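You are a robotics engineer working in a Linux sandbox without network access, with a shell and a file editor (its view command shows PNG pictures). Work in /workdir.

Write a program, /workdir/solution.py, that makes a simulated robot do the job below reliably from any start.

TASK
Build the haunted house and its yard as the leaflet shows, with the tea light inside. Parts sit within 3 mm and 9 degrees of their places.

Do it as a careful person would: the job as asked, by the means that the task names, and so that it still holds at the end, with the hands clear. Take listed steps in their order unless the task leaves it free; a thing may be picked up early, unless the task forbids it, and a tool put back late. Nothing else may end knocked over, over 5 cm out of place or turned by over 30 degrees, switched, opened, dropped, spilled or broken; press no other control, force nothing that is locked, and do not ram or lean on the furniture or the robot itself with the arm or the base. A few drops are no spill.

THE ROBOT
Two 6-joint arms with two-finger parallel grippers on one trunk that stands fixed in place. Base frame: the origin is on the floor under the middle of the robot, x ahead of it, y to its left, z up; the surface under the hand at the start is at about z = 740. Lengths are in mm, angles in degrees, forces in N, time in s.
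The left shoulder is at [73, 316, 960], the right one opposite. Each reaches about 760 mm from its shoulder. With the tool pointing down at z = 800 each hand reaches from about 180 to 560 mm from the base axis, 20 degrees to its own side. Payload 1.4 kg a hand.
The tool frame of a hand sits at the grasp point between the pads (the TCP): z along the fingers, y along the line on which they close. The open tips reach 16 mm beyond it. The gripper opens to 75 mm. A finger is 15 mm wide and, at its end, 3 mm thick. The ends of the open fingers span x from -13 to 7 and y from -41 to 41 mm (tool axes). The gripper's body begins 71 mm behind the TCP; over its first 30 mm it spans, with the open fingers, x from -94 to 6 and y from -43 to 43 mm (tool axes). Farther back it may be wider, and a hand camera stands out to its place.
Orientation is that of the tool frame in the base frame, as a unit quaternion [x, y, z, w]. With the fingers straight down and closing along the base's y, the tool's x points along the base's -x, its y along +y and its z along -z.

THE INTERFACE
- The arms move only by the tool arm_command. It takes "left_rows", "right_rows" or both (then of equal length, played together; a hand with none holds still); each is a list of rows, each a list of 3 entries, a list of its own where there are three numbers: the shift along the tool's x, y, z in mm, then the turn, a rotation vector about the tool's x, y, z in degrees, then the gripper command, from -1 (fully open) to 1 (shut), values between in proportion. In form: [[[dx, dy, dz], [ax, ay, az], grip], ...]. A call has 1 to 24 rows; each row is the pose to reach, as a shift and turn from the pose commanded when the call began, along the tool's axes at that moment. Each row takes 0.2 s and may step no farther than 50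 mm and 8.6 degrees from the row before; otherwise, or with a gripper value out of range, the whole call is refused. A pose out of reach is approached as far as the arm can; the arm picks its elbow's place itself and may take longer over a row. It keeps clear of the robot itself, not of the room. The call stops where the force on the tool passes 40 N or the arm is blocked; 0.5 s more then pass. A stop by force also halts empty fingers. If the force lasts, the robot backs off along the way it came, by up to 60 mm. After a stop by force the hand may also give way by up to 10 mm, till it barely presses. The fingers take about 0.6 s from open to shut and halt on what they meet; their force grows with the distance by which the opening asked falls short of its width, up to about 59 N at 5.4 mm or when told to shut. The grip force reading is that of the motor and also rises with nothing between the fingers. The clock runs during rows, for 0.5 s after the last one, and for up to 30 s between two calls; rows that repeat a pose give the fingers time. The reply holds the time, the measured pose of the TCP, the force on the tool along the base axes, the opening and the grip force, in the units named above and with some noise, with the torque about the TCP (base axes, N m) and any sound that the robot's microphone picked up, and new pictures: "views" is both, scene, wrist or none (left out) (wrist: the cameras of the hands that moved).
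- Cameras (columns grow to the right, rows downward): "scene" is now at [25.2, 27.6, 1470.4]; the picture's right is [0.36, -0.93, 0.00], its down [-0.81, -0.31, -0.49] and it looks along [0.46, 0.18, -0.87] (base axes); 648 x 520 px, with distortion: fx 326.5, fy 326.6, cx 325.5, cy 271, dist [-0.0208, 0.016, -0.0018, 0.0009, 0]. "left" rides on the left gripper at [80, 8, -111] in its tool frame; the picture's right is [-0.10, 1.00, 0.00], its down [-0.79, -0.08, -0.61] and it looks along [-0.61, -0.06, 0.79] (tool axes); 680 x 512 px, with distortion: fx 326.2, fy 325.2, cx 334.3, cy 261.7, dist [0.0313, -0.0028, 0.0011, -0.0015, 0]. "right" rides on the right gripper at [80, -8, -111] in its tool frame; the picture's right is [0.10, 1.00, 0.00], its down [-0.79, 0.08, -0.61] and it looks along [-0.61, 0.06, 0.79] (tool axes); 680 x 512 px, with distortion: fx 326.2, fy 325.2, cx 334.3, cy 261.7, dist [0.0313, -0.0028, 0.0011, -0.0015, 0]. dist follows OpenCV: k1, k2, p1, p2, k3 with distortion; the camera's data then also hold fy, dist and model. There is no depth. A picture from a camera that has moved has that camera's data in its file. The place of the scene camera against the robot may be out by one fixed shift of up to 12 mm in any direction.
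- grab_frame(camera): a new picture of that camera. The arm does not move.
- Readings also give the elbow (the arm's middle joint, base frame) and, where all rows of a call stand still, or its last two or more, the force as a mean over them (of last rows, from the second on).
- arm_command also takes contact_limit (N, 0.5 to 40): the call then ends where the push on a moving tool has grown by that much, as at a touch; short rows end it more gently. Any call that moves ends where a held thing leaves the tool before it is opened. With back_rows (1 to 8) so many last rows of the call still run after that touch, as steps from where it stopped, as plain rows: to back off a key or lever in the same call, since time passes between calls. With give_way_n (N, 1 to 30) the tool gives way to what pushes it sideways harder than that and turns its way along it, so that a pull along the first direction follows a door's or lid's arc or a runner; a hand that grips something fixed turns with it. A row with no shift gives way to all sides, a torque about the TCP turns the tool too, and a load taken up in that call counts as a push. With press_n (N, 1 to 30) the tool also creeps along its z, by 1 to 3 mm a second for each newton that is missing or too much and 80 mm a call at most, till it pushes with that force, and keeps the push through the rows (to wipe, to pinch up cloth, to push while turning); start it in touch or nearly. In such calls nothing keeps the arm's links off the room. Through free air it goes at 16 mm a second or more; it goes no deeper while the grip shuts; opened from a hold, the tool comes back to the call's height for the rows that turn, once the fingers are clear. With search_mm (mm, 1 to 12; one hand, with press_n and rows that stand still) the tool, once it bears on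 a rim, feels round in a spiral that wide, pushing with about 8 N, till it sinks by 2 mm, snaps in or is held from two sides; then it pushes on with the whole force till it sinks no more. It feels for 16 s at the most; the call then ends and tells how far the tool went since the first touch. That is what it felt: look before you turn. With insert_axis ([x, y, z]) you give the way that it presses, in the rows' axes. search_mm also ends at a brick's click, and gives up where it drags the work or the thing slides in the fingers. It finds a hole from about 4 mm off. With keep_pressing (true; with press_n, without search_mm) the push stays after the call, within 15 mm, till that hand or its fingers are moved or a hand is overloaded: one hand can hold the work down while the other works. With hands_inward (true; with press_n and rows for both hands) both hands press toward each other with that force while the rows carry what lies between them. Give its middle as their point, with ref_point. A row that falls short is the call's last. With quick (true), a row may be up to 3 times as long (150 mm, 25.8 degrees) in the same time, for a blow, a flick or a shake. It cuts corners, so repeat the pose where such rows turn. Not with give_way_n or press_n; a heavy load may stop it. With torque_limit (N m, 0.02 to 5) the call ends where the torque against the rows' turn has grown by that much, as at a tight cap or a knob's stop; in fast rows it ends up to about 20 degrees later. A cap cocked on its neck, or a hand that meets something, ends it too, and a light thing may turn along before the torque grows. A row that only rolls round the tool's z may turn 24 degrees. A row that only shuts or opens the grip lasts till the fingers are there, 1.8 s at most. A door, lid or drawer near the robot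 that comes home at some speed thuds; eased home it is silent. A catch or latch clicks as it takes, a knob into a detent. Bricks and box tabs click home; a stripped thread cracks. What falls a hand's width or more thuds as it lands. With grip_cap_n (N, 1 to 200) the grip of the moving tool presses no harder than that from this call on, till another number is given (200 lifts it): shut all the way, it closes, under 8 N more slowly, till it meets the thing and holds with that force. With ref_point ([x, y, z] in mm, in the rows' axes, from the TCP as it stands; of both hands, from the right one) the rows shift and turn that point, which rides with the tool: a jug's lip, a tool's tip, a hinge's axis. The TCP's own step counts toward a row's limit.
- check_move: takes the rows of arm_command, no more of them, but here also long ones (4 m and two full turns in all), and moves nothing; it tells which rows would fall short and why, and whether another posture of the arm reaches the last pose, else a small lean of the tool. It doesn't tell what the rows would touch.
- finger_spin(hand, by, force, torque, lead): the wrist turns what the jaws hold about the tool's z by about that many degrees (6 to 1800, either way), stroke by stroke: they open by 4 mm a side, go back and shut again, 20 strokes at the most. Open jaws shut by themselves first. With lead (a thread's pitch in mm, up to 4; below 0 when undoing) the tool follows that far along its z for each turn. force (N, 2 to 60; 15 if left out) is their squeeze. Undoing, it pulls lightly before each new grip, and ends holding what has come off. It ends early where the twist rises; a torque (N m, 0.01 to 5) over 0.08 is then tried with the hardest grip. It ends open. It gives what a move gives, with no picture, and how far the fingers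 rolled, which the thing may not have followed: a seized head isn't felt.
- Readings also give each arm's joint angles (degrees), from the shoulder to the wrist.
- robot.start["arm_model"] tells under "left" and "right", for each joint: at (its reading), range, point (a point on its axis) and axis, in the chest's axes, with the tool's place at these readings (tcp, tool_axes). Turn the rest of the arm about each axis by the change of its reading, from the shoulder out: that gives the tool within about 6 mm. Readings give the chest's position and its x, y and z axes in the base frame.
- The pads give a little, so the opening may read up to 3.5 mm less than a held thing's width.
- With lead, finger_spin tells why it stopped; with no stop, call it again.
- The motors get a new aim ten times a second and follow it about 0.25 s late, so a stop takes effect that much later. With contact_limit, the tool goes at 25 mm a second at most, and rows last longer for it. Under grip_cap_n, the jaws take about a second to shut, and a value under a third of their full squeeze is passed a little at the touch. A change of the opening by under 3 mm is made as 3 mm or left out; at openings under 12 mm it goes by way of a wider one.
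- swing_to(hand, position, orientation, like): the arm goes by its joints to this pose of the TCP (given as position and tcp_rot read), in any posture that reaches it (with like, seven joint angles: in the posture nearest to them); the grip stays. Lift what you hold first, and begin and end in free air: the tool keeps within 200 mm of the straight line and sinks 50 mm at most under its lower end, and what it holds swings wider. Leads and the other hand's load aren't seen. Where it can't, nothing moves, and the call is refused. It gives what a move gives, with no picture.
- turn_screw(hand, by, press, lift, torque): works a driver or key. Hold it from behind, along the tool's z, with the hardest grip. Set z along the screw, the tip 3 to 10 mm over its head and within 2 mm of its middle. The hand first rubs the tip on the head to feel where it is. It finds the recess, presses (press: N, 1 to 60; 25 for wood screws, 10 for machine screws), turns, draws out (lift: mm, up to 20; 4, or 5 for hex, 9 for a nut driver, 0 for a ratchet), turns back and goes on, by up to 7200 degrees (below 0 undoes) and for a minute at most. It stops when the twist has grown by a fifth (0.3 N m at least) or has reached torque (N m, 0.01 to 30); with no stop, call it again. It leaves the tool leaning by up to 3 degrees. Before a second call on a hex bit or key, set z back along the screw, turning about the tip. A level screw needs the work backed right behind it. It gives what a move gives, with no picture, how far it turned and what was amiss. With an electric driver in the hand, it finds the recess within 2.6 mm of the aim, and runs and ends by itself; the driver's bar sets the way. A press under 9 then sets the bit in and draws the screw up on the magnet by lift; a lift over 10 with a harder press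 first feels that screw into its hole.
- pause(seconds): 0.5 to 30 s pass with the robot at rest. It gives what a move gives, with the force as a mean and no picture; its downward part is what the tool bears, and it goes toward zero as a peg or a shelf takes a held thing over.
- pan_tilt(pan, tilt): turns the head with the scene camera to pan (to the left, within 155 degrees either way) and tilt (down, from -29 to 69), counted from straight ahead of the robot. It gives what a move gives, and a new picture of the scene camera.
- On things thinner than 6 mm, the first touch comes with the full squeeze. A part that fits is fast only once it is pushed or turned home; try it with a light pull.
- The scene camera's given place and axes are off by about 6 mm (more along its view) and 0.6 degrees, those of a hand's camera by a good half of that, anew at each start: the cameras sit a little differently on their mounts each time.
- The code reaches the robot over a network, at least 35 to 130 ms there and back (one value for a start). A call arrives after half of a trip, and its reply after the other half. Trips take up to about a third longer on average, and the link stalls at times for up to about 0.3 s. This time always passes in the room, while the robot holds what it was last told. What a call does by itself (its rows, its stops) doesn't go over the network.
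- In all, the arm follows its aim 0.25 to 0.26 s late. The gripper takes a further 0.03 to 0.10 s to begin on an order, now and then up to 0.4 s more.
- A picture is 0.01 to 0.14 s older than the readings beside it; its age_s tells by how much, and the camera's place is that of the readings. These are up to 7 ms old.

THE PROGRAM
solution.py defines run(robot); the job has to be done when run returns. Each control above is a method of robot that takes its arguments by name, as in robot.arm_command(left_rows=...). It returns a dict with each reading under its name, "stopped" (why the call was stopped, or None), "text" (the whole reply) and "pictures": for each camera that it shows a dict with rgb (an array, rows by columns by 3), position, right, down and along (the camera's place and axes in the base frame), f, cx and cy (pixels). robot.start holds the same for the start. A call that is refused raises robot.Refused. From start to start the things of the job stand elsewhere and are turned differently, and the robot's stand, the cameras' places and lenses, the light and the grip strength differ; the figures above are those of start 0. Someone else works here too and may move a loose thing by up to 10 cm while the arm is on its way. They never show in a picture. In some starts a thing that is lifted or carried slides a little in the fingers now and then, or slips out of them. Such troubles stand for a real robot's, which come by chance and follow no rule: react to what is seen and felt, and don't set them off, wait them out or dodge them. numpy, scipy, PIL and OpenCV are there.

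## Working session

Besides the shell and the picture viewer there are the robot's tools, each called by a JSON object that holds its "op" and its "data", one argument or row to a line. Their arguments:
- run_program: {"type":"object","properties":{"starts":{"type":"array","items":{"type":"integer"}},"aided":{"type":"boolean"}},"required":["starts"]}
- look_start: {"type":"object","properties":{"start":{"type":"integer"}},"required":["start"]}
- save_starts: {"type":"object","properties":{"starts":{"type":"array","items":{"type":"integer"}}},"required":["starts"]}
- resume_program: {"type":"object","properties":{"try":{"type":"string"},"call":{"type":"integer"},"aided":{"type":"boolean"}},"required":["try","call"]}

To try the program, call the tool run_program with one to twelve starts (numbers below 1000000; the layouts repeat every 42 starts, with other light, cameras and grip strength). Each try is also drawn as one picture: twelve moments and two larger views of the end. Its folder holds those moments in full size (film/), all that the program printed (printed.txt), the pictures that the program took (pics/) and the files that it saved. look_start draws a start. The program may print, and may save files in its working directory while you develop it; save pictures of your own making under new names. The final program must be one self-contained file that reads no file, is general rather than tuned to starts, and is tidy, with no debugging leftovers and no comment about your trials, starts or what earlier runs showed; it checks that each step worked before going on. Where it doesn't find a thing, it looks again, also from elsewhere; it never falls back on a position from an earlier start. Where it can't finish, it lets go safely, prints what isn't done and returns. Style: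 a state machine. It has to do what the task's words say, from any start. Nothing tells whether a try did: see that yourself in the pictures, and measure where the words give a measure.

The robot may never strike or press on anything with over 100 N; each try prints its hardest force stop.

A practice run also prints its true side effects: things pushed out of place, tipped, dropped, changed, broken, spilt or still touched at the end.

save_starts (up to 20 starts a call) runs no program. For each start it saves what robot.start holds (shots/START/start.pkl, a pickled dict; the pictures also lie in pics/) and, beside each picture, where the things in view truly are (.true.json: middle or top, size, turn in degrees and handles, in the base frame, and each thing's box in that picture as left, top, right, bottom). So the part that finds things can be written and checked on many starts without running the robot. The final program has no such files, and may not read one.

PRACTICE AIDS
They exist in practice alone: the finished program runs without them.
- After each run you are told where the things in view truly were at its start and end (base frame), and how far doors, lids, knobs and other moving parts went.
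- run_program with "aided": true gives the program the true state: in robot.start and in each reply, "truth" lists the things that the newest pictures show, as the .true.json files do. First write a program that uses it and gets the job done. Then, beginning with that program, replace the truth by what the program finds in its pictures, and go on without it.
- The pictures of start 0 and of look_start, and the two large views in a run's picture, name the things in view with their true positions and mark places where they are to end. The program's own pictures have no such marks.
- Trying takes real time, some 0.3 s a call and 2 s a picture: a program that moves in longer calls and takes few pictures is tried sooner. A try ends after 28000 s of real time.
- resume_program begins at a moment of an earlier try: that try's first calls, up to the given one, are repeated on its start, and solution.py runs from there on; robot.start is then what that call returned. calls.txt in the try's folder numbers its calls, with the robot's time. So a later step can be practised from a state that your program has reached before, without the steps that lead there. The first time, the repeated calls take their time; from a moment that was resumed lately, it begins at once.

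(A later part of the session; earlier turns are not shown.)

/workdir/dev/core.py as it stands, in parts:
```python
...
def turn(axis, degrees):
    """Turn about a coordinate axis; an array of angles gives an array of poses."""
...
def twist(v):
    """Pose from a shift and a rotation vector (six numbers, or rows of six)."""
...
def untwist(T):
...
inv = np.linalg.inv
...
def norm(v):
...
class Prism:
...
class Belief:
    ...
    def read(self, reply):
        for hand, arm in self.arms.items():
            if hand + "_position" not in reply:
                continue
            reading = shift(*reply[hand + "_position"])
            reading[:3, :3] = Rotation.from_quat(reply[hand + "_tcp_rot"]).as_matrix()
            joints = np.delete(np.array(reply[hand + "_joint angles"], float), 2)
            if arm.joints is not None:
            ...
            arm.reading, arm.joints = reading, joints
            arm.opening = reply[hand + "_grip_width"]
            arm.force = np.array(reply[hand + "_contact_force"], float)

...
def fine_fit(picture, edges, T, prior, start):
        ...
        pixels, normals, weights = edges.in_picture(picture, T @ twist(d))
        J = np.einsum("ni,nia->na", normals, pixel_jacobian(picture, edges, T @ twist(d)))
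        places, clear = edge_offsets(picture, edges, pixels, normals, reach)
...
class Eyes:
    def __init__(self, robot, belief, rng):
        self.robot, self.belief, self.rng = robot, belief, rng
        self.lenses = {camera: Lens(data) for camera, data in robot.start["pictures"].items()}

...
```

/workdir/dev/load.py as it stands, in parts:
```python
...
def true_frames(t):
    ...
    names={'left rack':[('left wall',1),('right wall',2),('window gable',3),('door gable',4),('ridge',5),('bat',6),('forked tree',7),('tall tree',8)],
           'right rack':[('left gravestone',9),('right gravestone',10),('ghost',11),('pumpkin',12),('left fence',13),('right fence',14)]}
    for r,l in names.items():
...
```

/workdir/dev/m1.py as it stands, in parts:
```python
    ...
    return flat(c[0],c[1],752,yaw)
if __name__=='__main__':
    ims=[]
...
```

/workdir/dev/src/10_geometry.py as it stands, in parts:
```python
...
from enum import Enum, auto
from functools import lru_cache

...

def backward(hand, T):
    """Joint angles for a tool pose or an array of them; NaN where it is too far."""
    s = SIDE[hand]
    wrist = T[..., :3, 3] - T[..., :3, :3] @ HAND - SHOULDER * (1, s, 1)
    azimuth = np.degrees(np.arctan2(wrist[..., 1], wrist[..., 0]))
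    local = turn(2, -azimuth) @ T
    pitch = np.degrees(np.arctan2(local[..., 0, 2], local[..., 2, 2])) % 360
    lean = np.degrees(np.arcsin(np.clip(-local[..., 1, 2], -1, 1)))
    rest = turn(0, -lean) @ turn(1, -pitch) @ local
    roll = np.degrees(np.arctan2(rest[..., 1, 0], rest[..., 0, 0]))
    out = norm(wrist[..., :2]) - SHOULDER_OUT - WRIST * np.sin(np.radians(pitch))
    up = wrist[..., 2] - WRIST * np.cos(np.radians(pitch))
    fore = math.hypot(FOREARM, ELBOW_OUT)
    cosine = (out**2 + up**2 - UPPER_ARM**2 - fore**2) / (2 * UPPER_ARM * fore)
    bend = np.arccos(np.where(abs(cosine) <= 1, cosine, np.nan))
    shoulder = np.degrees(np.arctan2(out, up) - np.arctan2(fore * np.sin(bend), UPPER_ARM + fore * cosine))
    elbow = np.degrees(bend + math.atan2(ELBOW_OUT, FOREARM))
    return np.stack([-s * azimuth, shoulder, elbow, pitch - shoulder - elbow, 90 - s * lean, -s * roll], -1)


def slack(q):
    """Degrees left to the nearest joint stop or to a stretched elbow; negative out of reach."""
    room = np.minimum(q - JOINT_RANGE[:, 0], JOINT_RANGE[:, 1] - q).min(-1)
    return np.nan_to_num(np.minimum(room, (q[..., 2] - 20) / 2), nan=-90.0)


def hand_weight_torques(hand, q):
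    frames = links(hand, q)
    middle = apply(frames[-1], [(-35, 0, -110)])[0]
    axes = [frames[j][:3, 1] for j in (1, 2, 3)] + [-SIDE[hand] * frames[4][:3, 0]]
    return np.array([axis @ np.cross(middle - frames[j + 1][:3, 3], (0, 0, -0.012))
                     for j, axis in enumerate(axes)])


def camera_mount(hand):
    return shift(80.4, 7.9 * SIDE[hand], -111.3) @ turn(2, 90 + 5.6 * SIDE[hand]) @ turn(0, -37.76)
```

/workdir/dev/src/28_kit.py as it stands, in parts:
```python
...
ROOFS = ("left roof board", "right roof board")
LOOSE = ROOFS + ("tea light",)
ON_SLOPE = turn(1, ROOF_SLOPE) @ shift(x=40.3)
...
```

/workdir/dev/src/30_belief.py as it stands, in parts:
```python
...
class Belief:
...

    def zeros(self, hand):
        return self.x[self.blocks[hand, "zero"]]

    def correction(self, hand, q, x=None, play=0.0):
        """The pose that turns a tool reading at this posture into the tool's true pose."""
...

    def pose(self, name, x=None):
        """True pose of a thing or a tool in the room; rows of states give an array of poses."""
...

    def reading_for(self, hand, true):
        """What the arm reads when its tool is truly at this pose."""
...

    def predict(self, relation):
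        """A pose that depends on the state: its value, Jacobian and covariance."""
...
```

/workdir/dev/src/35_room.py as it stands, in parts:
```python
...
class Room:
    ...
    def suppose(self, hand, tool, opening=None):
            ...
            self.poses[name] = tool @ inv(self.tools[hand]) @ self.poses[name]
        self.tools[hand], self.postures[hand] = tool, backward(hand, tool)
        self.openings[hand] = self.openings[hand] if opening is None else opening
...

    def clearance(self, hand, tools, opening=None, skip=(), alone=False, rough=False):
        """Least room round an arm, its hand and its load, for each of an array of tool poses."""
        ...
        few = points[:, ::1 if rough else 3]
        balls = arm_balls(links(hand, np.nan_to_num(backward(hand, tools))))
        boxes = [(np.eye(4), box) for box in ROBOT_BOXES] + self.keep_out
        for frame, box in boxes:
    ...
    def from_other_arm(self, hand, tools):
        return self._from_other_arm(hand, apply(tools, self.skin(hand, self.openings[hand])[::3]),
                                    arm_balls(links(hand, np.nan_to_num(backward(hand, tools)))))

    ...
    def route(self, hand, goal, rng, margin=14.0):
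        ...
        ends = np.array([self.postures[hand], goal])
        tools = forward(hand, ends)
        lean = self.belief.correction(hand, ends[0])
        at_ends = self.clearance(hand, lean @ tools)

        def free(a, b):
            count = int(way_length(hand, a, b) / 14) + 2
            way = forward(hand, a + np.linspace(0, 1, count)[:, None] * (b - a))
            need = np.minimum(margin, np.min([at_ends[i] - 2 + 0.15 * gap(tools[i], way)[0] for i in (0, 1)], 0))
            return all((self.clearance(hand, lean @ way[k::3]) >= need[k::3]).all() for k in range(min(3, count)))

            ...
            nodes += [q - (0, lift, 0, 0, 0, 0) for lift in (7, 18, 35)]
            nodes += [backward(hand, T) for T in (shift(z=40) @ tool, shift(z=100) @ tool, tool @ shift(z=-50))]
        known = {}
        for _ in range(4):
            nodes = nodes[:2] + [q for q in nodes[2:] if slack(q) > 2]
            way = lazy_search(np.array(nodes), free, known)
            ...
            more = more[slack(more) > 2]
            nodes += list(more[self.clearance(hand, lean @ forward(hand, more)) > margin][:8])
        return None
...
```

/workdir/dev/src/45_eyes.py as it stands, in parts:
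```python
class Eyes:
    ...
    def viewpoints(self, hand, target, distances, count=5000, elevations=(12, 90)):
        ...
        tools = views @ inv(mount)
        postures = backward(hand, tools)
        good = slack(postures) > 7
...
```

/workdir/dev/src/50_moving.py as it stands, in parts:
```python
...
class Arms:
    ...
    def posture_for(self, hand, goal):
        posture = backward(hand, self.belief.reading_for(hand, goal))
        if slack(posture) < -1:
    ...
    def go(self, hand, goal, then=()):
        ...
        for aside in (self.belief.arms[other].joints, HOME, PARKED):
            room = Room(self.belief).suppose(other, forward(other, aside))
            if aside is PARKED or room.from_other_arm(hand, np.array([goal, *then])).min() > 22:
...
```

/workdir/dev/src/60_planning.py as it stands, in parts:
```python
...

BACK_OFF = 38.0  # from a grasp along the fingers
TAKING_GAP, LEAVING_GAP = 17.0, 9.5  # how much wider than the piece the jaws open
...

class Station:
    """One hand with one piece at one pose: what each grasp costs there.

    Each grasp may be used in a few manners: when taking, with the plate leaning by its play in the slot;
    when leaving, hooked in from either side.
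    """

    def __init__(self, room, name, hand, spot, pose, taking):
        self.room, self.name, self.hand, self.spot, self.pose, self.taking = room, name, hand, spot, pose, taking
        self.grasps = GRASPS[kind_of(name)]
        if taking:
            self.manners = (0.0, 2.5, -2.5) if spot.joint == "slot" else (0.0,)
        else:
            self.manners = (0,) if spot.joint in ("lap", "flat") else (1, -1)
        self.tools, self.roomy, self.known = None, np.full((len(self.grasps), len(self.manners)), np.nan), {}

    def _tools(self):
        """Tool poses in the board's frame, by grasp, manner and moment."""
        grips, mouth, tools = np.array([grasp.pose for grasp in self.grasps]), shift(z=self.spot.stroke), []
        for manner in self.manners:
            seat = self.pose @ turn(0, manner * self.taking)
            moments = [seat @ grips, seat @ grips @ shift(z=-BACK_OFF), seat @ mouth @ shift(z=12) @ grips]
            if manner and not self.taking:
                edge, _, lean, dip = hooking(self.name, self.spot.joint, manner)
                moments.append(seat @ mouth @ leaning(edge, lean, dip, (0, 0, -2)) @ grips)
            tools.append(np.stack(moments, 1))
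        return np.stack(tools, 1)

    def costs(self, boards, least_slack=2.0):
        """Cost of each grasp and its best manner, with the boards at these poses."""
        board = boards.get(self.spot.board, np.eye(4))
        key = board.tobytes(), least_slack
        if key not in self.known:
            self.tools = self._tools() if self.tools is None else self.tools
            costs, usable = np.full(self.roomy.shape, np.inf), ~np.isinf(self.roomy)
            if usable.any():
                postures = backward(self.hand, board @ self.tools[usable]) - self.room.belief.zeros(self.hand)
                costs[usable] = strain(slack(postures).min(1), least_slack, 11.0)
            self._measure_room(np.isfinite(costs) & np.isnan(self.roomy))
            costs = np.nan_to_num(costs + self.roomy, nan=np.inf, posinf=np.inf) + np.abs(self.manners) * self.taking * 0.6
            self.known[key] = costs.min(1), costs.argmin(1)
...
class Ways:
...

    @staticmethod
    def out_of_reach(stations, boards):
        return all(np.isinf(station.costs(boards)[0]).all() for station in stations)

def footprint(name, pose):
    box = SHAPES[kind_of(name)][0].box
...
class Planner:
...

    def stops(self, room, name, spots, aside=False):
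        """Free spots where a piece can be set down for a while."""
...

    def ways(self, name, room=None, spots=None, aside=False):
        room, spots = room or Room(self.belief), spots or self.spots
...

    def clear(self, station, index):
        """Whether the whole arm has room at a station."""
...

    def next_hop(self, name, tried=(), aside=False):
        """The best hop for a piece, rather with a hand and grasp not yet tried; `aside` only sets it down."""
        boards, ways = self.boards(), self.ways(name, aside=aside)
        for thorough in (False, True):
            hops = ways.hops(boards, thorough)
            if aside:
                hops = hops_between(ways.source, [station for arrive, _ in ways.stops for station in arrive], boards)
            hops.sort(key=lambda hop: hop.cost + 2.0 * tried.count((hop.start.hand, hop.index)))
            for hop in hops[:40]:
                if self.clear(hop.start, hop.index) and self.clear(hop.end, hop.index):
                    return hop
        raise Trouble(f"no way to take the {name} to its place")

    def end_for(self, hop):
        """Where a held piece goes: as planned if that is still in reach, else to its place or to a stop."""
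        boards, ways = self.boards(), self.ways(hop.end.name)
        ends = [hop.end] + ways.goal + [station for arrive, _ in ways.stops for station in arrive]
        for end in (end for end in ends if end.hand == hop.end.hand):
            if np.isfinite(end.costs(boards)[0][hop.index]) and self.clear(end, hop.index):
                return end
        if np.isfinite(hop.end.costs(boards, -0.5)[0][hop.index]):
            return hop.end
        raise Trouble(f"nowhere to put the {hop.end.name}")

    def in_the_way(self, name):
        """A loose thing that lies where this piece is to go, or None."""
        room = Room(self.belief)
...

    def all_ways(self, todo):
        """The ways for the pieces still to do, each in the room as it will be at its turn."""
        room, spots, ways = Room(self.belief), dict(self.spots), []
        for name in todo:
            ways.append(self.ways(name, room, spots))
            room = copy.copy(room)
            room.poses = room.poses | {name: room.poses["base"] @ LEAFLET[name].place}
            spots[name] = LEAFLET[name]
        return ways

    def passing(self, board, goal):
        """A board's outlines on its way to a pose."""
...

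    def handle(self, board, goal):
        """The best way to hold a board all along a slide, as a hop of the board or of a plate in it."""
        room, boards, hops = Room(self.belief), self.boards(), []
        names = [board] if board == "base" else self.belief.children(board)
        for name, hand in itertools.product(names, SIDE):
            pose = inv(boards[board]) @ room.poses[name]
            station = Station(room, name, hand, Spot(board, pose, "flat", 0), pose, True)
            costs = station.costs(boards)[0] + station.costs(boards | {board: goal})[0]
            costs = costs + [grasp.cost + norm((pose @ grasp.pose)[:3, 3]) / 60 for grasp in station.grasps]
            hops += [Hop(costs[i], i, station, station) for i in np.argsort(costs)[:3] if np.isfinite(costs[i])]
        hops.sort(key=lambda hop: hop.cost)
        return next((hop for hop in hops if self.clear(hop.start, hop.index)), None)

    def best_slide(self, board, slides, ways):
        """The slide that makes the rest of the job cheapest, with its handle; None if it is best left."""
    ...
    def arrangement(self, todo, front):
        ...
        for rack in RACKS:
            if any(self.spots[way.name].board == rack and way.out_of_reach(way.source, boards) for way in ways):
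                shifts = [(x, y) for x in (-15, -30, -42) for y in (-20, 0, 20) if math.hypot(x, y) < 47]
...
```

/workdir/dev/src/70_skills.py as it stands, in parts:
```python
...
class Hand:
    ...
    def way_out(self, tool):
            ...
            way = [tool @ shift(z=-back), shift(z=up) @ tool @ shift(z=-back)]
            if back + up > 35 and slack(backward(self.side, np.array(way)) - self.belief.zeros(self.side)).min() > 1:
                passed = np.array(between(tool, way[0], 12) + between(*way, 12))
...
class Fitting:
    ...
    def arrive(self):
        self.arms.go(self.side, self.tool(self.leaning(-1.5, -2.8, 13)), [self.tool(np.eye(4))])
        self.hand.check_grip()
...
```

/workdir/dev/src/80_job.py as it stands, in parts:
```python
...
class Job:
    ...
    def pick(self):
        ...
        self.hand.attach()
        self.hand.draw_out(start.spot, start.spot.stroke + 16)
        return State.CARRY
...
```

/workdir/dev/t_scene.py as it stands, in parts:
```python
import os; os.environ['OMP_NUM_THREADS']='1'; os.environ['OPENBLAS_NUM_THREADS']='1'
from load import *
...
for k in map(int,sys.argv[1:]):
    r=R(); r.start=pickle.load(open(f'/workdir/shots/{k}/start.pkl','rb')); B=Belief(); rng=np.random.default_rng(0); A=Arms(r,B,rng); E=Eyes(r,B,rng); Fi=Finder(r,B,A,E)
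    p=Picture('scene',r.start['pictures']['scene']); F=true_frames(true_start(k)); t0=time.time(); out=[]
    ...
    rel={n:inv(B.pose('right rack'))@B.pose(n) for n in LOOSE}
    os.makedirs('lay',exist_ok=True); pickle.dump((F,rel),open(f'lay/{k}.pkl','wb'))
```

```bash
cd /workdir/dev && cat > fake.py <<'E'
"""offline stand-in for the robot: kinematics only, eyes answer from the truth"""
import os; os.environ['OMP_NUM_THREADS']='1'; os.environ['OPENBLAS_NUM_THREADS']='1'
from load import *
cv2.setNumThreads(1)
class Refused(Exception): pass
class Fake:
    Refused=Refused
    def __init__(s,k,seed=0):
        s.start=pickle.load(open(f'/workdir/shots/{k}/start.pkl','rb')); s.rng=np.random.default_rng(k+100*seed)
        W=s.W=Belief(); W.read(s.start); W.x=np.sqrt(np.diag(W.P))*np.clip(s.rng.normal(size=len(W.x)),-2,2)
        for h in SIDE: W.x[W.blocks[h,'wobble']]=0
        F,rel=pickle.load(open(f'/workdir/dev/lay/{k}.pkl','rb'))
        if k in (23,40): rel=pickle.load(open('/workdir/dev/lay/0.pkl','rb'))[1]
        for n in BOARDS: W.put(n,None,F[n],[0]*6)
        for n,sp in STOCK.items(): W.put(n,sp.board,sp.place,[0]*6)
        for n in LOOSE:
            T=F['right rack']@rel[n]; W.put(n,None,flat(*T[:2,3],752,heading(T)),[0]*6)
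        s.cmd={h:W.arms[h].reading for h in SIDE}; s.t=0; s.calls=0; s.pics=0; s.held={h:None for h in SIDE}; s.job=None; s.hits=[]; s.events=[]
    def reply(s):
        r={'stopped':None,'t':s.t}
        for h,a in s.W.arms.items():
            r|={h+'_position':a.reading[:3,3],h+'_tcp_rot':Rotation.from_matrix(a.reading[:3,:3]).as_quat(),h+'_joint angles':np.insert(a.joints,2,0),h+'_grip_width':a.opening,h+'_contact_force':[0,0,0]}
        return r
    def place(s,h,T):
        q=backward(h,T)
        if slack(q)<-1.5: return False
        s.W.arms[h].reading,s.W.arms[h].joints=T,q; return True
    def arm_command(s,left_rows=None,right_rows=None,**o):
        h,rows=('left',left_rows) if left_rows else ('right',right_rows); W=s.W; c0=s.cmd[h]; a=W.arms[h]; last=c0; extra={}
        assert 1<=len(rows)<=24
        state=s.job.state.name; tools=[]
        for d,w,g in rows:
            T=c0@twist([*d,*w]); dd,aa=gap(last,T); assert dd<=50 and aa<=8.6 and -1<=g<=1,(dd,aa,g); last=T; s.cmd[h]=T
            if not s.place(h,T): extra={'reach':'short'}; s.cmd[h]=a.reading; break
            n=s.held[h]; f=s.job.fitting
            if n and state=='FIT':
                seat=W.pose(f.spot.board)@f.pose; e=untwist(inv(seat)@W.pose(n))
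                if e[2]<f.spot.stroke-.5:
                    e[2]=max(e[2],f.spot.stroke-1.5 if abs(e[3])>6 else 0); e[:2]=0
                    s.place(h,W.reading_for(h,seat@twist(e)@inv(W.local(n))))
            want=(1-g)*37.5
            if g==1 and not n and a.opening>1:
                H=s.job.hand; e=untwist(inv(W.pose(h))@W.pose(H.name)@H.grasp.pose)
                if H.name=='tea light': e[3:]=0
                if norm(e[:3])<9 and norm(e[3:])<9:
                    n=s.held[h]=H.name; a.opening=H.grasp.width-.8
                    if state=='ARRANGE' and n!='base': n=s.held[h]=W.things[n].parent
                    W.attach(n,h,[0]*6)
                else: s.events.append(f'missed {H.name} {e}')
            if n and g<1:
                s.held[h]=None; T=W.pose(n)
                if n in BOARDS: W.put(n,None,flat(*T[:2,3],752,heading(T)),[0]*6)
                elif f is not None and state=='FIT':
                    if n=='tea light': W.put(n,f.spot.board,f.pose,[0]*6)
                    else:
                        e=gap(W.pose(f.spot.board)@f.pose,T)
                        if e[0]>4 or e[1]>5: s.events.append(f'released off {n} {e}')
                        W.put(n,f.spot.board,f.pose,[0]*6)
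                else: s.events.append(f'let go {n}'); W.attach(n,None,[0]*6)
            if not s.held[h]: a.opening=want
            tools.append(W.pose(h))
        if tools and s.held[h] not in BOARDS:
            R=Room(W); tools=np.array(tools); fine=s.job.arms.fine
            if fine and s.held[h]: R.loads[h]=[]
            if s.held[h] and state=='ARRANGE': R.loads[h]=[]
            skip=[s.held[h]] if s.held[h] else []
            c=R.clearance(h,tools,skip=skip).min()
            if c<(-0.5 if fine else 1.5): s.hits.append(f'{state} {s.job.current()} {h} {"fine" if fine else "travel"} {c:.1f}')
        s.t+=0.2*len(rows)+0.6; s.calls+=1
        return s.reply()|extra
    def grab_frame(s,camera): s.t+=.15; s.calls+=1; s.pics+=1; return {'pictures':{camera:s.start['pictures'][camera]}}
    def pan_tilt(s,pan,tilt): s.t+=1.5; return s.grab_frame('scene')
_thing=Eyes.thing; _travel=Arms.travel
def thing(self,picture,name,*a,**k):
    self.label=name
    try: return _thing(self,picture,name,*a,**k)
    finally: self.label=None
def true_in_camera(W,picture,name,T):
    best=None
    if name is None: return inv(W.mount(picture.camera))
    cands=[inv(W.camera(picture))@W.pose(n) for n in (ROOFS if name in ROOFS else [name])]
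    best=min(cands,key=lambda C:gap(C,T)[0])
    if name=='tea light':
        best=best@turn(2,heading(inv(best)@T))
    return best
def match(self,picture,edges,relation,least_share,floor=None):
    T,H,prior=self.belief.predict(relation); self.robot.t+=0.15
    if len(edges)<12 or edges.in_picture(picture,T)[2].sum()<8: return None
    d=untwist(inv(T)@true_in_camera(self.robot.W,picture,getattr(self,'label',None),T))
    _,nn,w=edges.in_picture(picture,T); J=np.einsum('ni,nia->na',nn,pixel_jacobian(picture,edges,T)); info=(J.T*w*0.7/(0.35+w.sum()/300))@J
    if floor is not None: info=info@inv(np.eye(6)+np.diag(np.square(floor))@info)
    cov=inv(info+inv(prior)); est=cov@info@d; su=est@inv(prior)@est; px=np.sqrt(((J@(d-est))**2).mean())
    ok=su<60 and px<1.5
    return Fit(T@twist(est),cov,0.9 if ok else 0.3,w.sum(),su,ok,(relation,H,prior))
def likely(self,picture,name,area,level,yaws,count,apart):
    W=self.robot.W; self.robot.t+=1
    P=[self.belief.camera(picture)@inv(W.camera(picture))@W.pose(n) for n in (ROOFS if name in ROOFS else [name])]
    return [flat(*T[:2,3],level,heading(T)) for T in P]
def travel(self,*a,**k):
    self.fine=False
    try: return _travel(self,*a,**k)
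    finally: self.fine=True
Eyes.thing,Eyes.match,Eyes.likely_poses,Arms.travel=thing,match,likely,travel
def simulate(k,seed=0,verbose=False):
    R=Fake(k,seed); J=R.job=Job(R); state=State.SURVEY; t0=time.process_time(); notes=[]; cpu=Counter()
    while state is not State.END:
        J.state=state; t=time.process_time(); new=J.step(state); cpu[state.name]+=time.process_time()-t
        if state is State.PICK and new is State.CARRY and J.hop.end.spot is not LEAFLET[J.hop.end.name]: notes.append('stop:'+J.hop.end.name)
        if state is State.PICK and new is State.CARRY and J.hop.cost>9: notes.append(f'{J.hop.end.name}:{J.hop.cost:.0f}')
        if verbose: print(f'{R.t:6.0f} {time.process_time()-t0:5.0f} {state.name} {J.current()}',(J.hop.start.hand,round(J.hop.cost,1),J.hop.index) if state is State.PLAN and J.hop else '',flush=True)
        state=new
    F=pickle.load(open(f'lay/{k}.pkl','rb'))[0]
    moved={n:untwist(inv(F[n])@R.W.pose(n))[[0,1,5]].round().astype(int).tolist() for n in BOARDS if gap(F[n],R.W.pose(n))[0]>3}
    print(f'== {k}: t {R.t:.0f} cpu {time.process_time()-t0:.0f} calls {R.calls} pics {R.pics} moved {moved} {notes} hits {R.hits} {R.events}',{a:round(b) for a,b in cpu.items() if b>3} if verbose else '',flush=True)
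    return R,J
if __name__=='__main__':
    for a in sys.argv[1:]:
        if a!='-v': simulate(int(a),verbose='-v' in sys.argv)
E
timeout 550 python fake.py 0 -v 2>&1 | tail -120
```

```text
   194    86 PLAN window gable ('left', np.float64(0.0), np.int64(12))
   194    86 RECOVER window gable 
   194    86 CALIBRATE window gable 
plan: no way to take the window gable to its place
   194    87 PLAN window gable ('left', np.float64(0.0), np.int64(12))
   194    87 RECOVER window gable 
   194    87 CALIBRATE window gable 
plan: no way to take the window gable to its place
   194    89 PLAN window gable ('left', np.float64(0.0), np.int64(12))
   194    89 RECOVER window gable 
   194    89 CALIBRATE window gable 
plan: no way to take the window gable to its place
   194    90 PLAN window gable ('left', np.float64(0.0), np.int64(12))
   194    90 RECOVER window gable 
   194    90 CALIBRATE window gable 
plan: no way to take the window gable to its place
   194    92 PLAN window gable ('left', np.float64(0.0), np.int64(12))
   194    92 RECOVER window gable 
   194    92 CALIBRATE window gable 
   194    92 PLAN door gable ('left', np.float64(0.5), np.int64(16))
   207    92 PICK door gable 
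   216    93 CARRY door gable 
   238    98 FIT door gable 
   239    98 CHECK forked tree 
   239    99 PLAN forked tree ('left', np.float64(3.5), np.int64(43))
   251    99 PICK forked tree 
   261   100 CARRY forked tree 
fit: a pose is out of the left arm's reach
   276   102 FIT forked tree 
   276   102 RECOVER forked tree 
   276   102 CALIBRATE forked tree 
   276   112 PLAN forked tree ('left', np.float64(7.1), np.int64(41))
pick: no free way for the left arm
   282   114 PICK forked tree 
   282   114 RECOVER forked tree 
   282   114 CALIBRATE forked tree 
   282   124 PLAN forked tree ('left', np.float64(6.1), np.int64(43))
pick: a pose is out of the left arm's reach
   282   124 PICK forked tree 
   282   124 RECOVER forked tree 
   282   124 CALIBRATE forked tree 
   282   134 PLAN forked tree ('left', np.float64(7.1), np.int64(41))
pick: no free way for the left arm
   286   136 PICK forked tree 
   286   136 RECOVER forked tree 
   286   136 CALIBRATE forked tree 
   286   147 PLAN forked tree ('left', np.float64(6.1), np.int64(43))
pick: a pose is out of the left arm's reach
   286   147 PICK forked tree 
   286   147 RECOVER forked tree 
   286   147 CALIBRATE forked tree 
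   286   157 PLAN forked tree ('left', np.float64(7.1), np.int64(41))
pick: no free way for the left arm
   290   160 PICK forked tree 
   290   160 RECOVER forked tree 
   290   160 CALIBRATE forked tree 
   290   160 PLAN pumpkin ('right', np.float64(4.1), np.int64(8))
   302   161 PICK pumpkin 
   315   164 CARRY pumpkin 
   332   165 FIT pumpkin 
   332   165 CHECK ghost 
   332   166 PLAN ghost ('left', np.float64(1.1), np.int64(10))
pick: a pose is out of the left arm's reach
   332   166 PICK ghost 
   332   166 RECOVER ghost 
   332   166 CALIBRATE ghost 
   332   167 PLAN ghost ('left', np.float64(1.9), np.int64(40))
pick: a pose is out of the left arm's reach
   332   167 PICK ghost 
   332   167 RECOVER ghost 
   332   167 CALIBRATE ghost 
   332   168 PLAN ghost ('left', np.float64(1.1), np.int64(10))
pick: a pose is out of the left arm's reach
   332   168 PICK ghost 
   332   168 RECOVER ghost 
   332   168 CALIBRATE ghost 
   332   169 PLAN ghost ('left', np.float64(3.5), np.int64(70))
   351   170 PICK ghost 
   359   170 CARRY ghost 
   377   172 FIT ghost 
   378   172 CHECK left gravestone 
   378   173 PLAN left gravestone ('left', np.float64(0.0), np.int64(12))
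   397   173 PICK left gravestone 
   400   173 CARRY left gravestone 
   418   177 FIT left gravestone 
   418   177 CHECK right gravestone 
   418   178 PLAN right gravestone ('right', np.float64(0.4), np.int64(21))
   434   179 PICK right gravestone 
   437   180 CARRY right gravestone 
   466   183 FIT right gravestone 
   466   183 CHECK left fence 
   466   183 PLAN left fence ('right', np.float64(1.7), np.int64(23))
   477   184 PICK left fence 
   485   184 CARRY left fence 
fit: the left fence does not go in
   566   190 FIT left fence 
   566   190 RECOVER left fence 
   568   190 CARRY left fence 
fit: the left fence does not go in
   647   195 FIT left fence 
   647   195 RECOVER left fence 
   649   195 CARRY left fence 
fit: the left fence does not go in
   728   199 FIT left fence 
   728   199 RECOVER left fence 
   729   199 CARRY left fence 
fit: the left fence does not go in
   808   202 FIT left fence 
   808   202 RECOVER left fence 
   809   203 CARRY left fence 
fit: the left fence does not go in
   889   206 FIT left fence 
   889   206 RECOVER left fence 
   890   206 CARRY left fence 
fit: the left fence does not go in
   970   210 FIT left fence 
   970   210 RECOVER left fence 
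Not done: window gable, ridge, bat, left roof board, right roof board, forked tree, tall tree, left fence, right fence
   982   210 FINISH left fence 
== 0: t 982 cpu 210 calls 737 pics 152 moved {} [] hits ['FIT tea light left fine -5.8', 'FIT tea light left fine -5.9', 'FIT tea light left fine -4.9', 'FIT tea light left fine -4.5', 'FIT tea light left fine -4.6', 'FIT left gravestone left fine -13.8', 'FIT left gravestone left fine -15.5', 'FIT left gravestone left fine -15.5', 'FIT left gravestone left fine -15.5', 'FIT left gravestone left fine -15.5', 'FIT left fence right fine -5.4', 'FIT left fence right fine -5.4', 'FIT left fence right fine -1.0', 'FIT left fence right fine -5.4', 'FIT left fence right fine -5.4', 'FIT left fence right fine -1.0', 'FIT left fence right fine -5.4', 'FIT left fence right fine -5.4', 'FIT left fence right fine -1.0', 'FIT left fence right fine -5.4', 'FIT left fence right fine -5.4', 'FIT left fence right fine -1.0', 'FIT left fence right fine -5.4', 'FIT left fence right fine -5.4', 'FIT left fence right fine -1.0', 'FIT left fence right fine -5.5', 'FIT left fence right fine -5.5', 'FIT left fence right fine -1.0', 'FIT left fence right fine -5.5', 'FIT left fence right fine -5.5', 'FIT left fence right fine -1.0', 'FIT left fence right fine -5.5', 'FIT left fence right fine -5.5', 'FIT left fence right fine -1.0', 'FIT left fence right fine -5.5', 'FIT left fence right fine -5.5', 'FIT left fence right fine -1.0', 'FIT left fence right fine -5.5', 'FIT left fence right fine -5.5', 'FIT left fence right fine -1.0', 'FIT left fence right fine -5.5', 'FIT left fence right fine -5.5', 'FIT left fence right fine -1.0', 'FIT left fence right fine -5.5', 'FIT left fence right fine -5.5', 'FIT left fence right fine -1.0', 'FIT left fence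 right fine -5.4', 'FIT left fence right fine -5.4', 'FIT left fence right fine -1.0', 'FIT left fence right fine -5.4', 'FIT left fence right fine -5.4', 'FIT left fence right fine -1.0', 'FIT left fence right fine -5.4', 'FIT left fence right fine -5.4', 'FIT left fence right fine -1.0', 'FIT left fence right fine -5.4', 'FIT left fence right fine -5.4', 'FIT left fence right fine -1.0', 'FIT left fence right fine -5.4', 'FIT left fence right fine -5.4', 'FIT left fence right fine -1.0', 'FIT left fence right fine -5.5', 'FIT left fence right fine -5.5', 'FIT left fence right fine -1.0', 'FIT left fence right fine -5.5', 'FIT left fence right fine -5.5', 'FIT left fence right fine -1.0', 'FIT left fence right fine -5.5', 'FIT left fence right fine -5.5', 'FIT left fence right fine -1.0', 'FIT left fence right fine -5.5', 'FIT left fence right fine -5.5', 'FIT left fence right fine -1.0', 'FIT left fence right fine -5.5', 'FIT left fence right fine -5.5', 'FIT left fence right fine -1.0', 'FIT left fence right fine -5.5', 'FIT left fence right fine -5.5', 'FIT left fence right fine -1.0', 'FIT left fence right fine -5.5', 'FIT left fence right fine -5.5', 'FIT left fence right fine -1.0', 'FIT left fence right fine -5.5', 'FIT left fence right fine -5.5', 'FIT left fence right fine -1.0', 'FIT left fence right fine -5.5', 'FIT left fence right fine -5.5', 'FIT left fence right fine -1.0', 'FIT left fence right fine -5.5', 'FIT left fence right fine -5.5', 'FIT left fence right fine -1.0', 'FIT left fence right fine -5.5', 'FIT left fence right fine -5.5', 'FIT left fence right fine -1.0', 'FIT left fence right fine -5.5', 'FIT left fence right fine -5.5', 'FIT left fence right fine -1.0', 'FIT left fence right fine -5.5', 'FIT left fence right fine -5.5', 'FIT left fence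 right fine -1.0', 'FIT left fence right fine -5.5', 'FIT left fence right fine -5.5', 'FIT left fence right fine -1.0', 'FIT left fence right fine -5.5', 'FIT left fence right fine -5.5', 'FIT left fence right fine -1.0', 'FIT left fence right fine -5.5', 'FIT left fence right fine -5.5', 'FIT left fence right fine -1.0', 'FIT left fence right fine -5.5', 'FIT left fence right fine -5.5', 'FIT left fence right fine -1.0', 'FIT left fence right fine -5.5', 'FIT left fence right fine -5.5', 'FIT left fence right fine -1.0', 'FIT left fence right fine -5.5', 'FIT left fence right fine -5.5', 'FIT left fence right fine -1.0'] ['let go left fence'] {'CALIBRATE': 5, 'ARRANGE': 63, 'PLAN': 66, 'PICK': 15, 'CARRY': 9, 'FIT': 50}
```

```bash
cd /workdir/dev && cat > ed.py <<'E'
def sub(path, old, new, count=1):
    path='/workdir/dev/'+path if not path.startswith('/') else path
    s=open(path).read()
    assert old in s, (path, old)
    open(path,'w').write(s.replace(old,new,count))
def cut(path, first, nxt, new):
    """replace from the line starting with `first` up to the one starting with `nxt`"""
    path='/workdir/dev/'+path if not path.startswith('/') else path
    s=open(path).read(); a=s.index(first); b=s.index(nxt,a+1) if nxt else len(s)
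    open(path,'w').write(s[:a]+new+s[b:])
E
python - <<'E'
from ed import *
cut('src/10_geometry.py','def backward(','def hand_weight_torques','''def backward(hand, T):
    """Joint angles for a tool pose or an array of them; NaN where it is too far."""
    s = SIDE[hand]
    wrist = T[..., :3, 3] - T[..., :3, 0] * HAND[0] - T[..., :3, 2] * HAND[2] - SHOULDER * (1, s, 1)
    azimuth = np.arctan2(wrist[..., 1], wrist[..., 0])
    cos, sin = np.cos(azimuth), np.sin(azimuth)
    sideways = cos[..., None] * T[..., 1, :3] - sin[..., None] * T[..., 0, :3]
    pitch = np.arctan2(cos * T[..., 0, 2] + sin * T[..., 1, 2], T[..., 2, 2]) % (2 * math.pi)
    lean, roll = np.arcsin(np.clip(-sideways[..., 2], -1, 1)), np.arctan2(sideways[..., 0], sideways[..., 1])
    out = np.hypot(wrist[..., 0], wrist[..., 1]) - SHOULDER_OUT - WRIST * np.sin(pitch)
    up = wrist[..., 2] - WRIST * np.cos(pitch)
    fore = math.hypot(FOREARM, ELBOW_OUT)
    cosine = (out**2 + up**2 - UPPER_ARM**2 - fore**2) / (2 * UPPER_ARM * fore)
    bend = np.arccos(np.where(abs(cosine) <= 1, cosine, np.nan))
    shoulder = np.arctan2(out, up) - np.arctan2(fore * np.sin(bend), UPPER_ARM + fore * cosine)
    elbow = bend + math.atan2(ELBOW_OUT, FOREARM)
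    return np.degrees(np.stack([-s * azimuth, shoulder, elbow, pitch - shoulder - elbow, math.pi / 2 - s * lean, -s * roll], -1))


def slack(q):
    """Degrees left to the nearest joint stop, or half the millimetres to a stretched arm; negative out of reach."""
    room = np.minimum(q - JOINT_RANGE[:, 0], JOINT_RANGE[:, 1] - q).min(-1)
    bend = q[..., 2] - math.degrees(math.atan2(ELBOW_OUT, FOREARM))
    return np.nan_to_num(np.minimum(room, (0.0196 * bend * abs(bend) - 1) / 2), nan=-90.0)


''')
cut('src/30_belief.py','    def zeros(','    def correction(','')
cut('src/30_belief.py','    def correction(','    def pose(','''    def joint_errors(self, hand, q, x, play):
        part = {block: x[..., self.blocks[hand, block]] for block in ARM_ERRORS}
        errors = part["zero"] + part["wobble"] + part["gain"] * np.radians(q - MIDDLE_POSTURE)
        errors[..., 0] += play
        errors[..., 1:5] += part["sag"] * hand_weight_torques(hand, q)
        return errors

    def stand(self, hand, x):
        shoulder = shift(*SHOULDER * (1, SIDE[hand], 1))
        return shoulder @ twist(x[..., self.blocks[hand, "stand"]]) @ inv(shoulder)

    def correction(self, hand, q, x=None, play=0.0):
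        """The pose that turns a tool reading at this posture into the tool's true pose."""
        x = self.x if x is None else x
        return self.stand(hand, x) @ forward(hand, q + self.joint_errors(hand, q, x, play)) @ inv(forward(hand, q))

    def postures(self, hand, tools):
        """About what the joints read when the tool is truly at these poses."""
        return backward(hand, inv(self.stand(hand, self.x)) @ tools) - self.x[self.blocks[hand, "zero"]]

    def posture(self, hand, tool):
        """Just what they read at one pose."""
        q = self.postures(hand, tool)
        return q + self.x[self.blocks[hand, "zero"]] - self.joint_errors(hand, q, self.x, self.arms[hand].play)

''')
cut('src/30_belief.py','    def reading_for(','    def predict(','')
sub('src/50_moving.py','backward(hand, self.belief.reading_for(hand, goal))','self.belief.posture(hand, goal)')
sub('src/70_skills.py','slack(backward(self.side, np.array(way)) - self.belief.zeros(self.side))','slack(self.belief.postures(self.side, np.array(way)))')
sub('src/45_eyes.py','postures = backward(hand, tools)','postures = self.belief.postures(hand, tools)')
sub('fake.py',"s.place(h,W.reading_for(h,seat@twist(e)@inv(W.local(n))))","s.place(h,forward(h,W.posture(h,seat@twist(e)@inv(W.local(n))))) or s.events.append('clamp')")
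sub('fake.py',"s.hits.append(f'{state} {s.job.current()} {h} {\"fine\" if fine else \"travel\"} {c:.1f}')","k=f'{state} {s.job.current()} {h[0]} {\"fine\" if fine else \"travel\"}'; s.hits[k]=round(min(float(c),s.hits.get(k,9)),1)")
sub('fake.py',"s.hits=[]","s.hits={}")
sub('fake.py',"{R.events}'","{dict(Counter(R.events))}'")
sub('fake.py',"if verbose: print(","if verbose and state.name in ('PLAN','ARRANGE','SURVEY','FINISH'): print(")
sub('fake.py',"round(J.hop.cost,1),J.hop.index","round(float(J.hop.cost),1),int(J.hop.index)")
# Room: clearance with the believed kinematics
sub('src/35_room.py','self.tools[hand], self.postures[hand] = tool, backward(hand, tool)','self.tools[hand], self.postures[hand] = tool, np.nan_to_num(self.belief.postures(hand, tool))')
sub('src/35_room.py','''        balls = arm_balls(links(hand, np.nan_to_num(backward(hand, tools))))
''','''        balls = self.balls(hand, tools)
''')
sub('src/35_room.py','''apply(tools, self.skin(hand, self.openings[hand])[::3]),
                                    arm_balls(links(hand, np.nan_to_num(backward(hand, tools)))))''','''apply(tools, self.skin(hand, self.openings[hand])[::3]), self.balls(hand, tools))''')
sub('src/35_room.py','''    def clearance(self, hand''','''    def balls(self, hand, tools):
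        return arm_balls(links(hand, np.nan_to_num(self.belief.postures(hand, tools))))

    def clearance(self, hand''')
sub('src/35_room.py','''        lean = self.belief.correction(hand, ends[0])
        at_ends = self.clearance(hand, lean @ tools)
''','''        at_ends = self.clearance(hand, self.belief.tools(hand, ends))
''')
sub('src/35_room.py','''            way = forward(hand, a + np.linspace(0, 1, count)[:, None] * (b - a))
''','''            way = self.belief.tools(hand, a + np.linspace(0, 1, count)[:, None] * (b - a))
''')
sub('src/35_room.py','''        tools = forward(hand, ends)
        at_ends = self.clearance(hand, self.belief.tools(hand, ends))
''','''        tools = self.belief.tools(hand, ends)
        at_ends = self.clearance(hand, tools)
''')
sub('src/35_room.py','self.clearance(hand, lean @ way[k::3])','self.clearance(hand, way[k::3])')
sub('src/35_room.py','nodes += [backward(hand, T) for T','nodes += [self.belief.postures(hand, T) for T')
sub('src/35_room.py','self.clearance(hand, lean @ forward(hand, more))','self.clearance(hand, self.belief.tools(hand, more))')
sub('src/35_room.py','nodes = nodes[:2] + [q for q in nodes[2:] if slack(q) > 2]','nodes = nodes[:2] + [q for q in nodes[2:] if slack(q) > 0.5]')
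sub('src/30_belief.py','''    def postures(self''','''    def tools(self, hand, postures):
        """Where the tool truly is when the joints read so."""
        return self.stand(hand, self.x) @ forward(hand, postures + self.joint_errors(hand, postures, self.x, 0.0))

    def postures(self''')
cut('src/10_geometry.py','def hand_weight_torques','def camera_mount','''def hand_weight_torques(hand, q):
    """About the four joints that the hand's weight bends."""
    frames = links(hand, q)
    middle = apply(frames[-1], [(-35, 0, -110)])[..., 0, :]
    axes = [frames[j][..., :3, 1] for j in (1, 2, 3)] + [-SIDE[hand] * frames[4][..., :3, 0]]
    return np.stack([(axis * np.cross(middle - frames[j + 1][..., :3, 3], (0, 0, -0.012))).sum(-1)
                     for j, axis in enumerate(axes)], -1)


''')
sub('src/50_moving.py','suppose(other, forward(other, aside))','suppose(other, self.belief.tools(other, aside))')

p='src/60_planning.py'
cut(p,'class Station:','def footprint(','''class Station:
    """One hand with one piece at one pose: what each grasp costs there.

    Each grasp may be used in a few manners: when taking, with the plate leaning by its play in the slot;
    when leaving, hooked in from either side.
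    """

    def __init__(self, room, name, hand, spot, pose, taking):
        self.room, self.name, self.hand, self.spot, self.pose, self.taking = room, name, hand, spot, pose, taking
        self.grasps = GRASPS[kind_of(name)]
        if taking:
            self.manners = (0.0, 2.5, -2.5) if spot.joint == "slot" else (0.0,)
        else:
            self.manners = (0,) if spot.joint in ("lap", "flat") else (1, -1)
        self.reaches = {}
        self.tightness = np.full((len(self.grasps), len(self.manners)), np.nan)

    @cached_property
    def tools(self):
        """Tool poses in the board's frame, by grasp, manner and moment."""
        grips, mouth, tools = np.array([grasp.pose for grasp in self.grasps]), shift(z=self.spot.stroke), []
        for manner in self.manners:
            seat = self.pose @ turn(0, manner * self.taking)
            moments = [seat @ grips, seat @ grips @ shift(z=-BACK_OFF), seat @ mouth @ shift(z=HOVER) @ grips]
            if manner and not self.taking:
                edge, draw, lean, dip = hooking(self.name, self.spot.joint, manner)
                moments += [seat @ mouth @ leaning(edge, lean, dip, offset) @ grips
                            for offset in ((0, 0, -2), (0, -3 * draw, HOVER))]
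            tools.append(np.stack(moments, 1))
        return np.stack(tools, 1)

    def reach(self, boards):
        """Cost of the reach, by grasp and manner, with the boards at these poses."""
        board = boards.get(self.spot.board, np.eye(4))
        key = board.tobytes()
        if key not in self.reaches:
            least = slack(self.room.belief.postures(self.hand, board @ self.tools)).min(2)
            self.reaches[key] = strain(least, 1.0 if self.taking else 2.0, 11.0) + np.abs(self.manners) * self.taking * 0.6
        return self.reaches[key]

    def costs(self, boards):
        """Cost of each grasp in its best manner; too low for those not yet measured."""
        return (self.reach(boards) + np.where(np.isnan(self.tightness), 0, self.tightness)).min(1)

    def measure(self, index):
        """Work out how much room a grasp leaves round the hand; tells whether that is new."""
        if not np.isnan(self.tightness[index, 0]):
            return False
        skin = hand_skin(self.hand, jaw_gap(self.grasps[index], self.taking))
        points = apply(self.room.poses.get(self.spot.board, np.eye(4)) @ self.tools[index], skin)
        least = self.room.distances(points.reshape(-1, 3), [self.name]).reshape(len(points), -1).min(1)
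        self.tightness[index] = strain(least, 0.4, 1.5) if self.spot.joint == "recess" else strain(least, 2.0, 9.0)
        return True

    def way(self, boards, index):
        """The tool's poses in the room, for one grasp in its best manner, and that manner."""
        self.measure(index)
        manner = (self.reach(boards)[index] + self.tightness[index]).argmin()
        return boards.get(self.spot.board, np.eye(4)) @ self.tools[index, manner], self.manners[manner]


@dataclass
class Hop:
    """A piece is taken at one station and left at another."""
    cost: float
    index: int  # of the grasp
    start: Station
    end: Station


def best_hops(pairs, boards, count=1, bar=np.inf):
    """The cheapest hops between pairs of stations, each pair with an extra cost."""
    def totals(start, end, extra):
        return start.costs(boards) + end.costs(boards) + extra + [grasp.cost for grasp in start.grasps]

    hops, pairs = [], [pair for pair in pairs if pair[0].hand == pair[1].hand]
    table = np.array([totals(*pair) for pair in pairs] or [[np.inf]])
    while len(hops) < count and table.min() < bar:
        row, index = np.unravel_index(table.argmin(), table.shape)
        start, end, extra = pairs[row]
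        start.measure(index)
        if np.isfinite(start.costs(boards)[index]):
            end.measure(index)
        cost = totals(start, end, extra)[index]
        if cost <= table[row, index]:
            hops.append(Hop(cost, index, start, end))
            cost = np.inf
        table[row, index] = cost
    return hops


class Ways:
    """The ways to take a piece to its place: directly, or by setting it down once where it can be held anew."""

    def __init__(self, room, name, source):
        self.room, self.name, place = room, name, LEAFLET[name]
        self.source = self.stations(source, source.place, True)
        self.goal = [station for pose in poses_at(place, name) for station in self.stations(place, pose, False)]

    def stations(self, spot, pose, taking):
        return [Station(self.room, self.name, hand, spot, pose, taking) for hand in SIDE]

    def to_goal(self, starts):
        """A plate keeps the face that it showed in its rack to the front, if that comes cheap."""
        return [(start, end, 0.5 * (end.pose[:3, 0] @ end.spot.place[:3, 0] < 0)) for start in starts for end in self.goal]

    def to_stops(self, stops, boards, onward):
        pairs = []
        for spot in stops:
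            for pose in poses_at(spot, self.name):
                rest = best_hops(self.to_goal(self.stations(spot, pose, True)), boards) if onward else []
                if rest or not onward:
                    pairs += [(start, end, STOP_COST + sum(hop.cost for hop in rest))
                              for start in self.source for end in self.stations(spot, pose, False)]
        return pairs

    def at_best(self, stations, boards):
        """What the best grasp costs at one end of the way."""
        hops = best_hops([(station, station, 0) for station in stations], boards)
        return (hops[0].cost + stations[0].grasps[hops[0].index].cost) / 2 if hops else NO_WAY

    def cost(self, boards):
        """Of the cheapest way, taking it that some stop will do."""
        by_stop = 2 * STOP_COST + self.at_best(self.source, boards) + self.at_best(self.goal, boards)
        return min([by_stop] + [hop.cost for hop in best_hops(self.to_goal(self.source), boards, bar=by_stop)])


''')
sub(p,'BACK_OFF = 38.0  # from a grasp along the fingers','BACK_OFF, HOVER = 38.0, 13.0  # from a grasp along the fingers; over a joint')
sub('src/10_geometry.py','import lru_cache','import cached_property, lru_cache')
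cut(p,'    def stops(','    @staticmethod\n    def lies_free','''    def stops(self, name, aside=False):
        """Free spots where a piece can be set down for a while."""
        room = Room(self.belief)
        if name in LOOSE:
            stops = [Spot("right rack", shift(x, y), "flat", 0) for x in (-75, -50, 0, 50, 75) for y in (-88, -45)]
            stops += [Spot("base", shift(x, y), "flat", 0) for x, y in ((58, -55), (-50, -58), (0, -58), (72, 50)) if not aside]
            return [spot for spot in stops if self.lies_free(room, name, spot)]
        taken = [spot for other, spot in self.spots.items() if other != name]
        stops = [spot for owner, spot in [*LEAFLET.items(), *STOCK.items()]
                 if spot.joint == "slot" and spot is not LEAFLET[name] and spot not in taken
                 and half_foot(owner) >= half_foot(name)]
        return [spot for spot in stops if room.distances(apply(
            room.poses[spot.board] @ spot.place, SKINS[kind_of(name)]), [name, spot.board]).min() > 3]

''')
cut(p,'    def ways(','    def clear(','''    def ways(self, name, room):
        source = self.spots[name]
        return Ways(room, name, replace(source, place=inv(room.poses.get(source.board, np.eye(4))) @ room.poses[name]))

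''')
cut(p,'    def next_hop(','    def in_the_way(','''    def next_hop(self, name, tried=(), aside=False):
        """The best hop for a piece, rather with a hand and grasp not yet tried; `aside` only sets it down."""
        boards, ways = self.boards(), self.ways(name, Room(self.belief))
        pairs = [] if aside else ways.to_goal(ways.source)
        for with_stops in (False, True):
            pairs += ways.to_stops(self.stops(name, aside), boards, not aside) if with_stops else []
            hops = best_hops(pairs, boards, 25 if tried or with_stops else 8, np.inf if with_stops else STOP_COST + 2)
            for hop in sorted(hops, key=lambda hop: hop.cost + 2.0 * tried.count((hop.start.hand, hop.index))):
                if self.clear(hop.start, hop.index) and self.clear(hop.end, hop.index):
                    return hop
        raise Trouble(f"no way to take the {name} to its place")

    def end_for(self, hop):
        """Where a held piece goes: as planned if that is still in reach, else to its place or to a stop."""
        boards, ways = self.boards(), self.ways(hop.end.name, Room(self.belief))
        if slack(self.belief.postures(hop.end.hand, hop.end.way(boards, hop.index)[0])).min() > 0.5:
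            return hop.end
        ends = ways.goal + [end for _, end, _ in ways.to_stops(self.stops(hop.end.name), boards, False)]
        for end in sorted((end for end in ends if end.hand == hop.end.hand),
                          key=lambda end: end.costs(boards)[hop.index] + STOP_COST * (end not in ways.goal)):
            end.measure(hop.index)
            if np.isfinite(end.costs(boards)[hop.index]) and self.clear(end, hop.index):
                return end
        raise Trouble(f"nowhere to put the {hop.end.name}")

''')
cut(p,'    def all_ways(','    def passing(','''    def all_ways(self, todo):
        """The ways for the pieces still to do, each in the room as it will be at its turn."""
        room, ways = Room(self.belief), []
        for name in todo:
            ways.append(self.ways(name, room))
            room = copy.copy(room)
            room.poses = room.poses | {name: room.poses["base"] @ LEAFLET[name].place}
        return ways

''')
cut(p,'    def handle(','    def best_slide(','''    def handle(self, board, goal):
        """The best way to hold a board all along a slide, as a hop of the board or of a plate in it."""
        room, boards, hops = Room(self.belief), self.boards(), []
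        for name, hand in itertools.product([board] if board == "base" else self.belief.children(board), SIDE):
            pose = inv(boards[board]) @ room.poses[name]
            station = Station(room, name, hand, Spot(board, pose, "flat", 0), pose, True)
            extra = station.costs(boards | {board: goal}) + norm(pose[:2, 3]) / 60
            hops += best_hops([(station, station, extra)], boards, 3)
        return next((hop for hop in sorted(hops, key=lambda hop: hop.cost) if self.clear(hop.start, hop.index)), None)

''')
sub(p,"way.out_of_reach(way.source, boards)","way.at_best(way.source, boards) == NO_WAY")
sub('src/70_skills.py','self.leaning(-1.5, -2.8, 13)','self.leaning(-1.5, -2.8, HOVER)',2)
sub('src/80_job.py','start.spot.stroke + 16','start.spot.stroke + HOVER')
E
./build.sh; timeout 550 python fake.py 0 -v 2>&1 | tail -60 | cut -c1-700
```

```text
    13     1 SURVEY tea light 
    71    16 ARRANGE tea light 
    71    20 ARRANGE tea light 
    71    22 PLAN tea light ('left', 4.1, 49)
   108    24 PLAN left wall ('left', 0.5, 15)
   152    28 PLAN right wall ('left', 0.0, 14)
   193    31 PLAN window gable ('left', 0.2, 16)
   236    39 PLAN door gable ('left', 0.2, 18)
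   281    45 PLAN ridge ('left', 4.5, 13)
   314    47 PLAN left roof board ('left', 1.1, 7)
   356    52 PLAN right roof board ('right', 1.0, 26)
   388    55 PLAN bat ('left', 1.2, 15)
   424    58 PLAN forked tree ('left', 0.6, 13)
   470    62 PLAN tall tree ('left', 0.9, 44)
plan: no way to take the pumpkin to its place
   513    66 PLAN pumpkin ('left', 0.9, 44)
plan: no way to take the pumpkin to its place
   513    67 PLAN pumpkin ('left', 0.9, 44)
plan: no way to take the pumpkin to its place
   513    69 PLAN pumpkin ('left', 0.9, 44)
plan: no way to take the pumpkin to its place
   513    70 PLAN pumpkin ('left', 0.9, 44)
plan: no way to take the pumpkin to its place
   513    71 PLAN pumpkin ('left', 0.9, 44)
plan: no way to take the pumpkin to its place
   513    73 PLAN pumpkin ('left', 0.9, 44)
   513    73 PLAN ghost ('left', 4.0, 36)
   559    79 PLAN left gravestone ('right', 1.0, 53)
   595    85 PLAN right gravestone ('right', 0.2, 19)
   635    89 PLAN left fence ('right', 5.5, 21)
plan: no way to take the left fence to its place
   668    93 PLAN left fence ('right', 5.5, 21)
plan: no way to take the left fence to its place
   668    94 PLAN left fence ('right', 5.5, 21)
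plan: no way to take the left fence to its place
   668    95 PLAN left fence ('right', 5.5, 21)
plan: no way to take the left fence to its place
   668    96 PLAN left fence ('right', 5.5, 21)
plan: no way to take the left fence to its place
   668    97 PLAN left fence ('right', 5.5, 21)
plan: no way to take the left fence to its place
   668    98 PLAN left fence ('right', 5.5, 21)
plan: no way to take the right fence to its place
   668    99 PLAN right fence ('right', 5.5, 21)
plan: no way to take the right fence to its place
   668   100 PLAN right fence ('right', 5.5, 21)
plan: no way to take the right fence to its place
   668   101 PLAN right fence ('right', 5.5, 21)
plan: no way to take the right fence to its place
   668   102 PLAN right fence ('right', 5.5, 21)
plan: no way to take the right fence to its place
   668   103 PLAN right fence ('right', 5.5, 21)
plan: no way to take the right fence to its place
   668   104 PLAN right fence ('right', 5.5, 21)
   668   104 PLAN None ('right', 5.5, 21)
Not done: pumpkin, left fence, right fence
   677   104 FINISH None 
== 0: t 677 cpu 104 calls 480 pics 122 moved {'base': [-45, -163, -1]} ['stop:left fence'] hits {'ARRANGE tea light l fine': -5.9, 'FIT tea light l fine': -4.3, 'PICK left roof board l fine': -2.0, 'FIT left roof board l fine': -2.0, 'PICK right roof board r fine': -1.8, 'FIT right roof board r fine': -2.0, 'FIT right gravestone l travel': -1.1} {} {'CALIBRATE': 4, 'ARRANGE': 15, 'PLAN': 24, 'PICK': 12, 'CARRY': 10, 'FIT': 36}
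```

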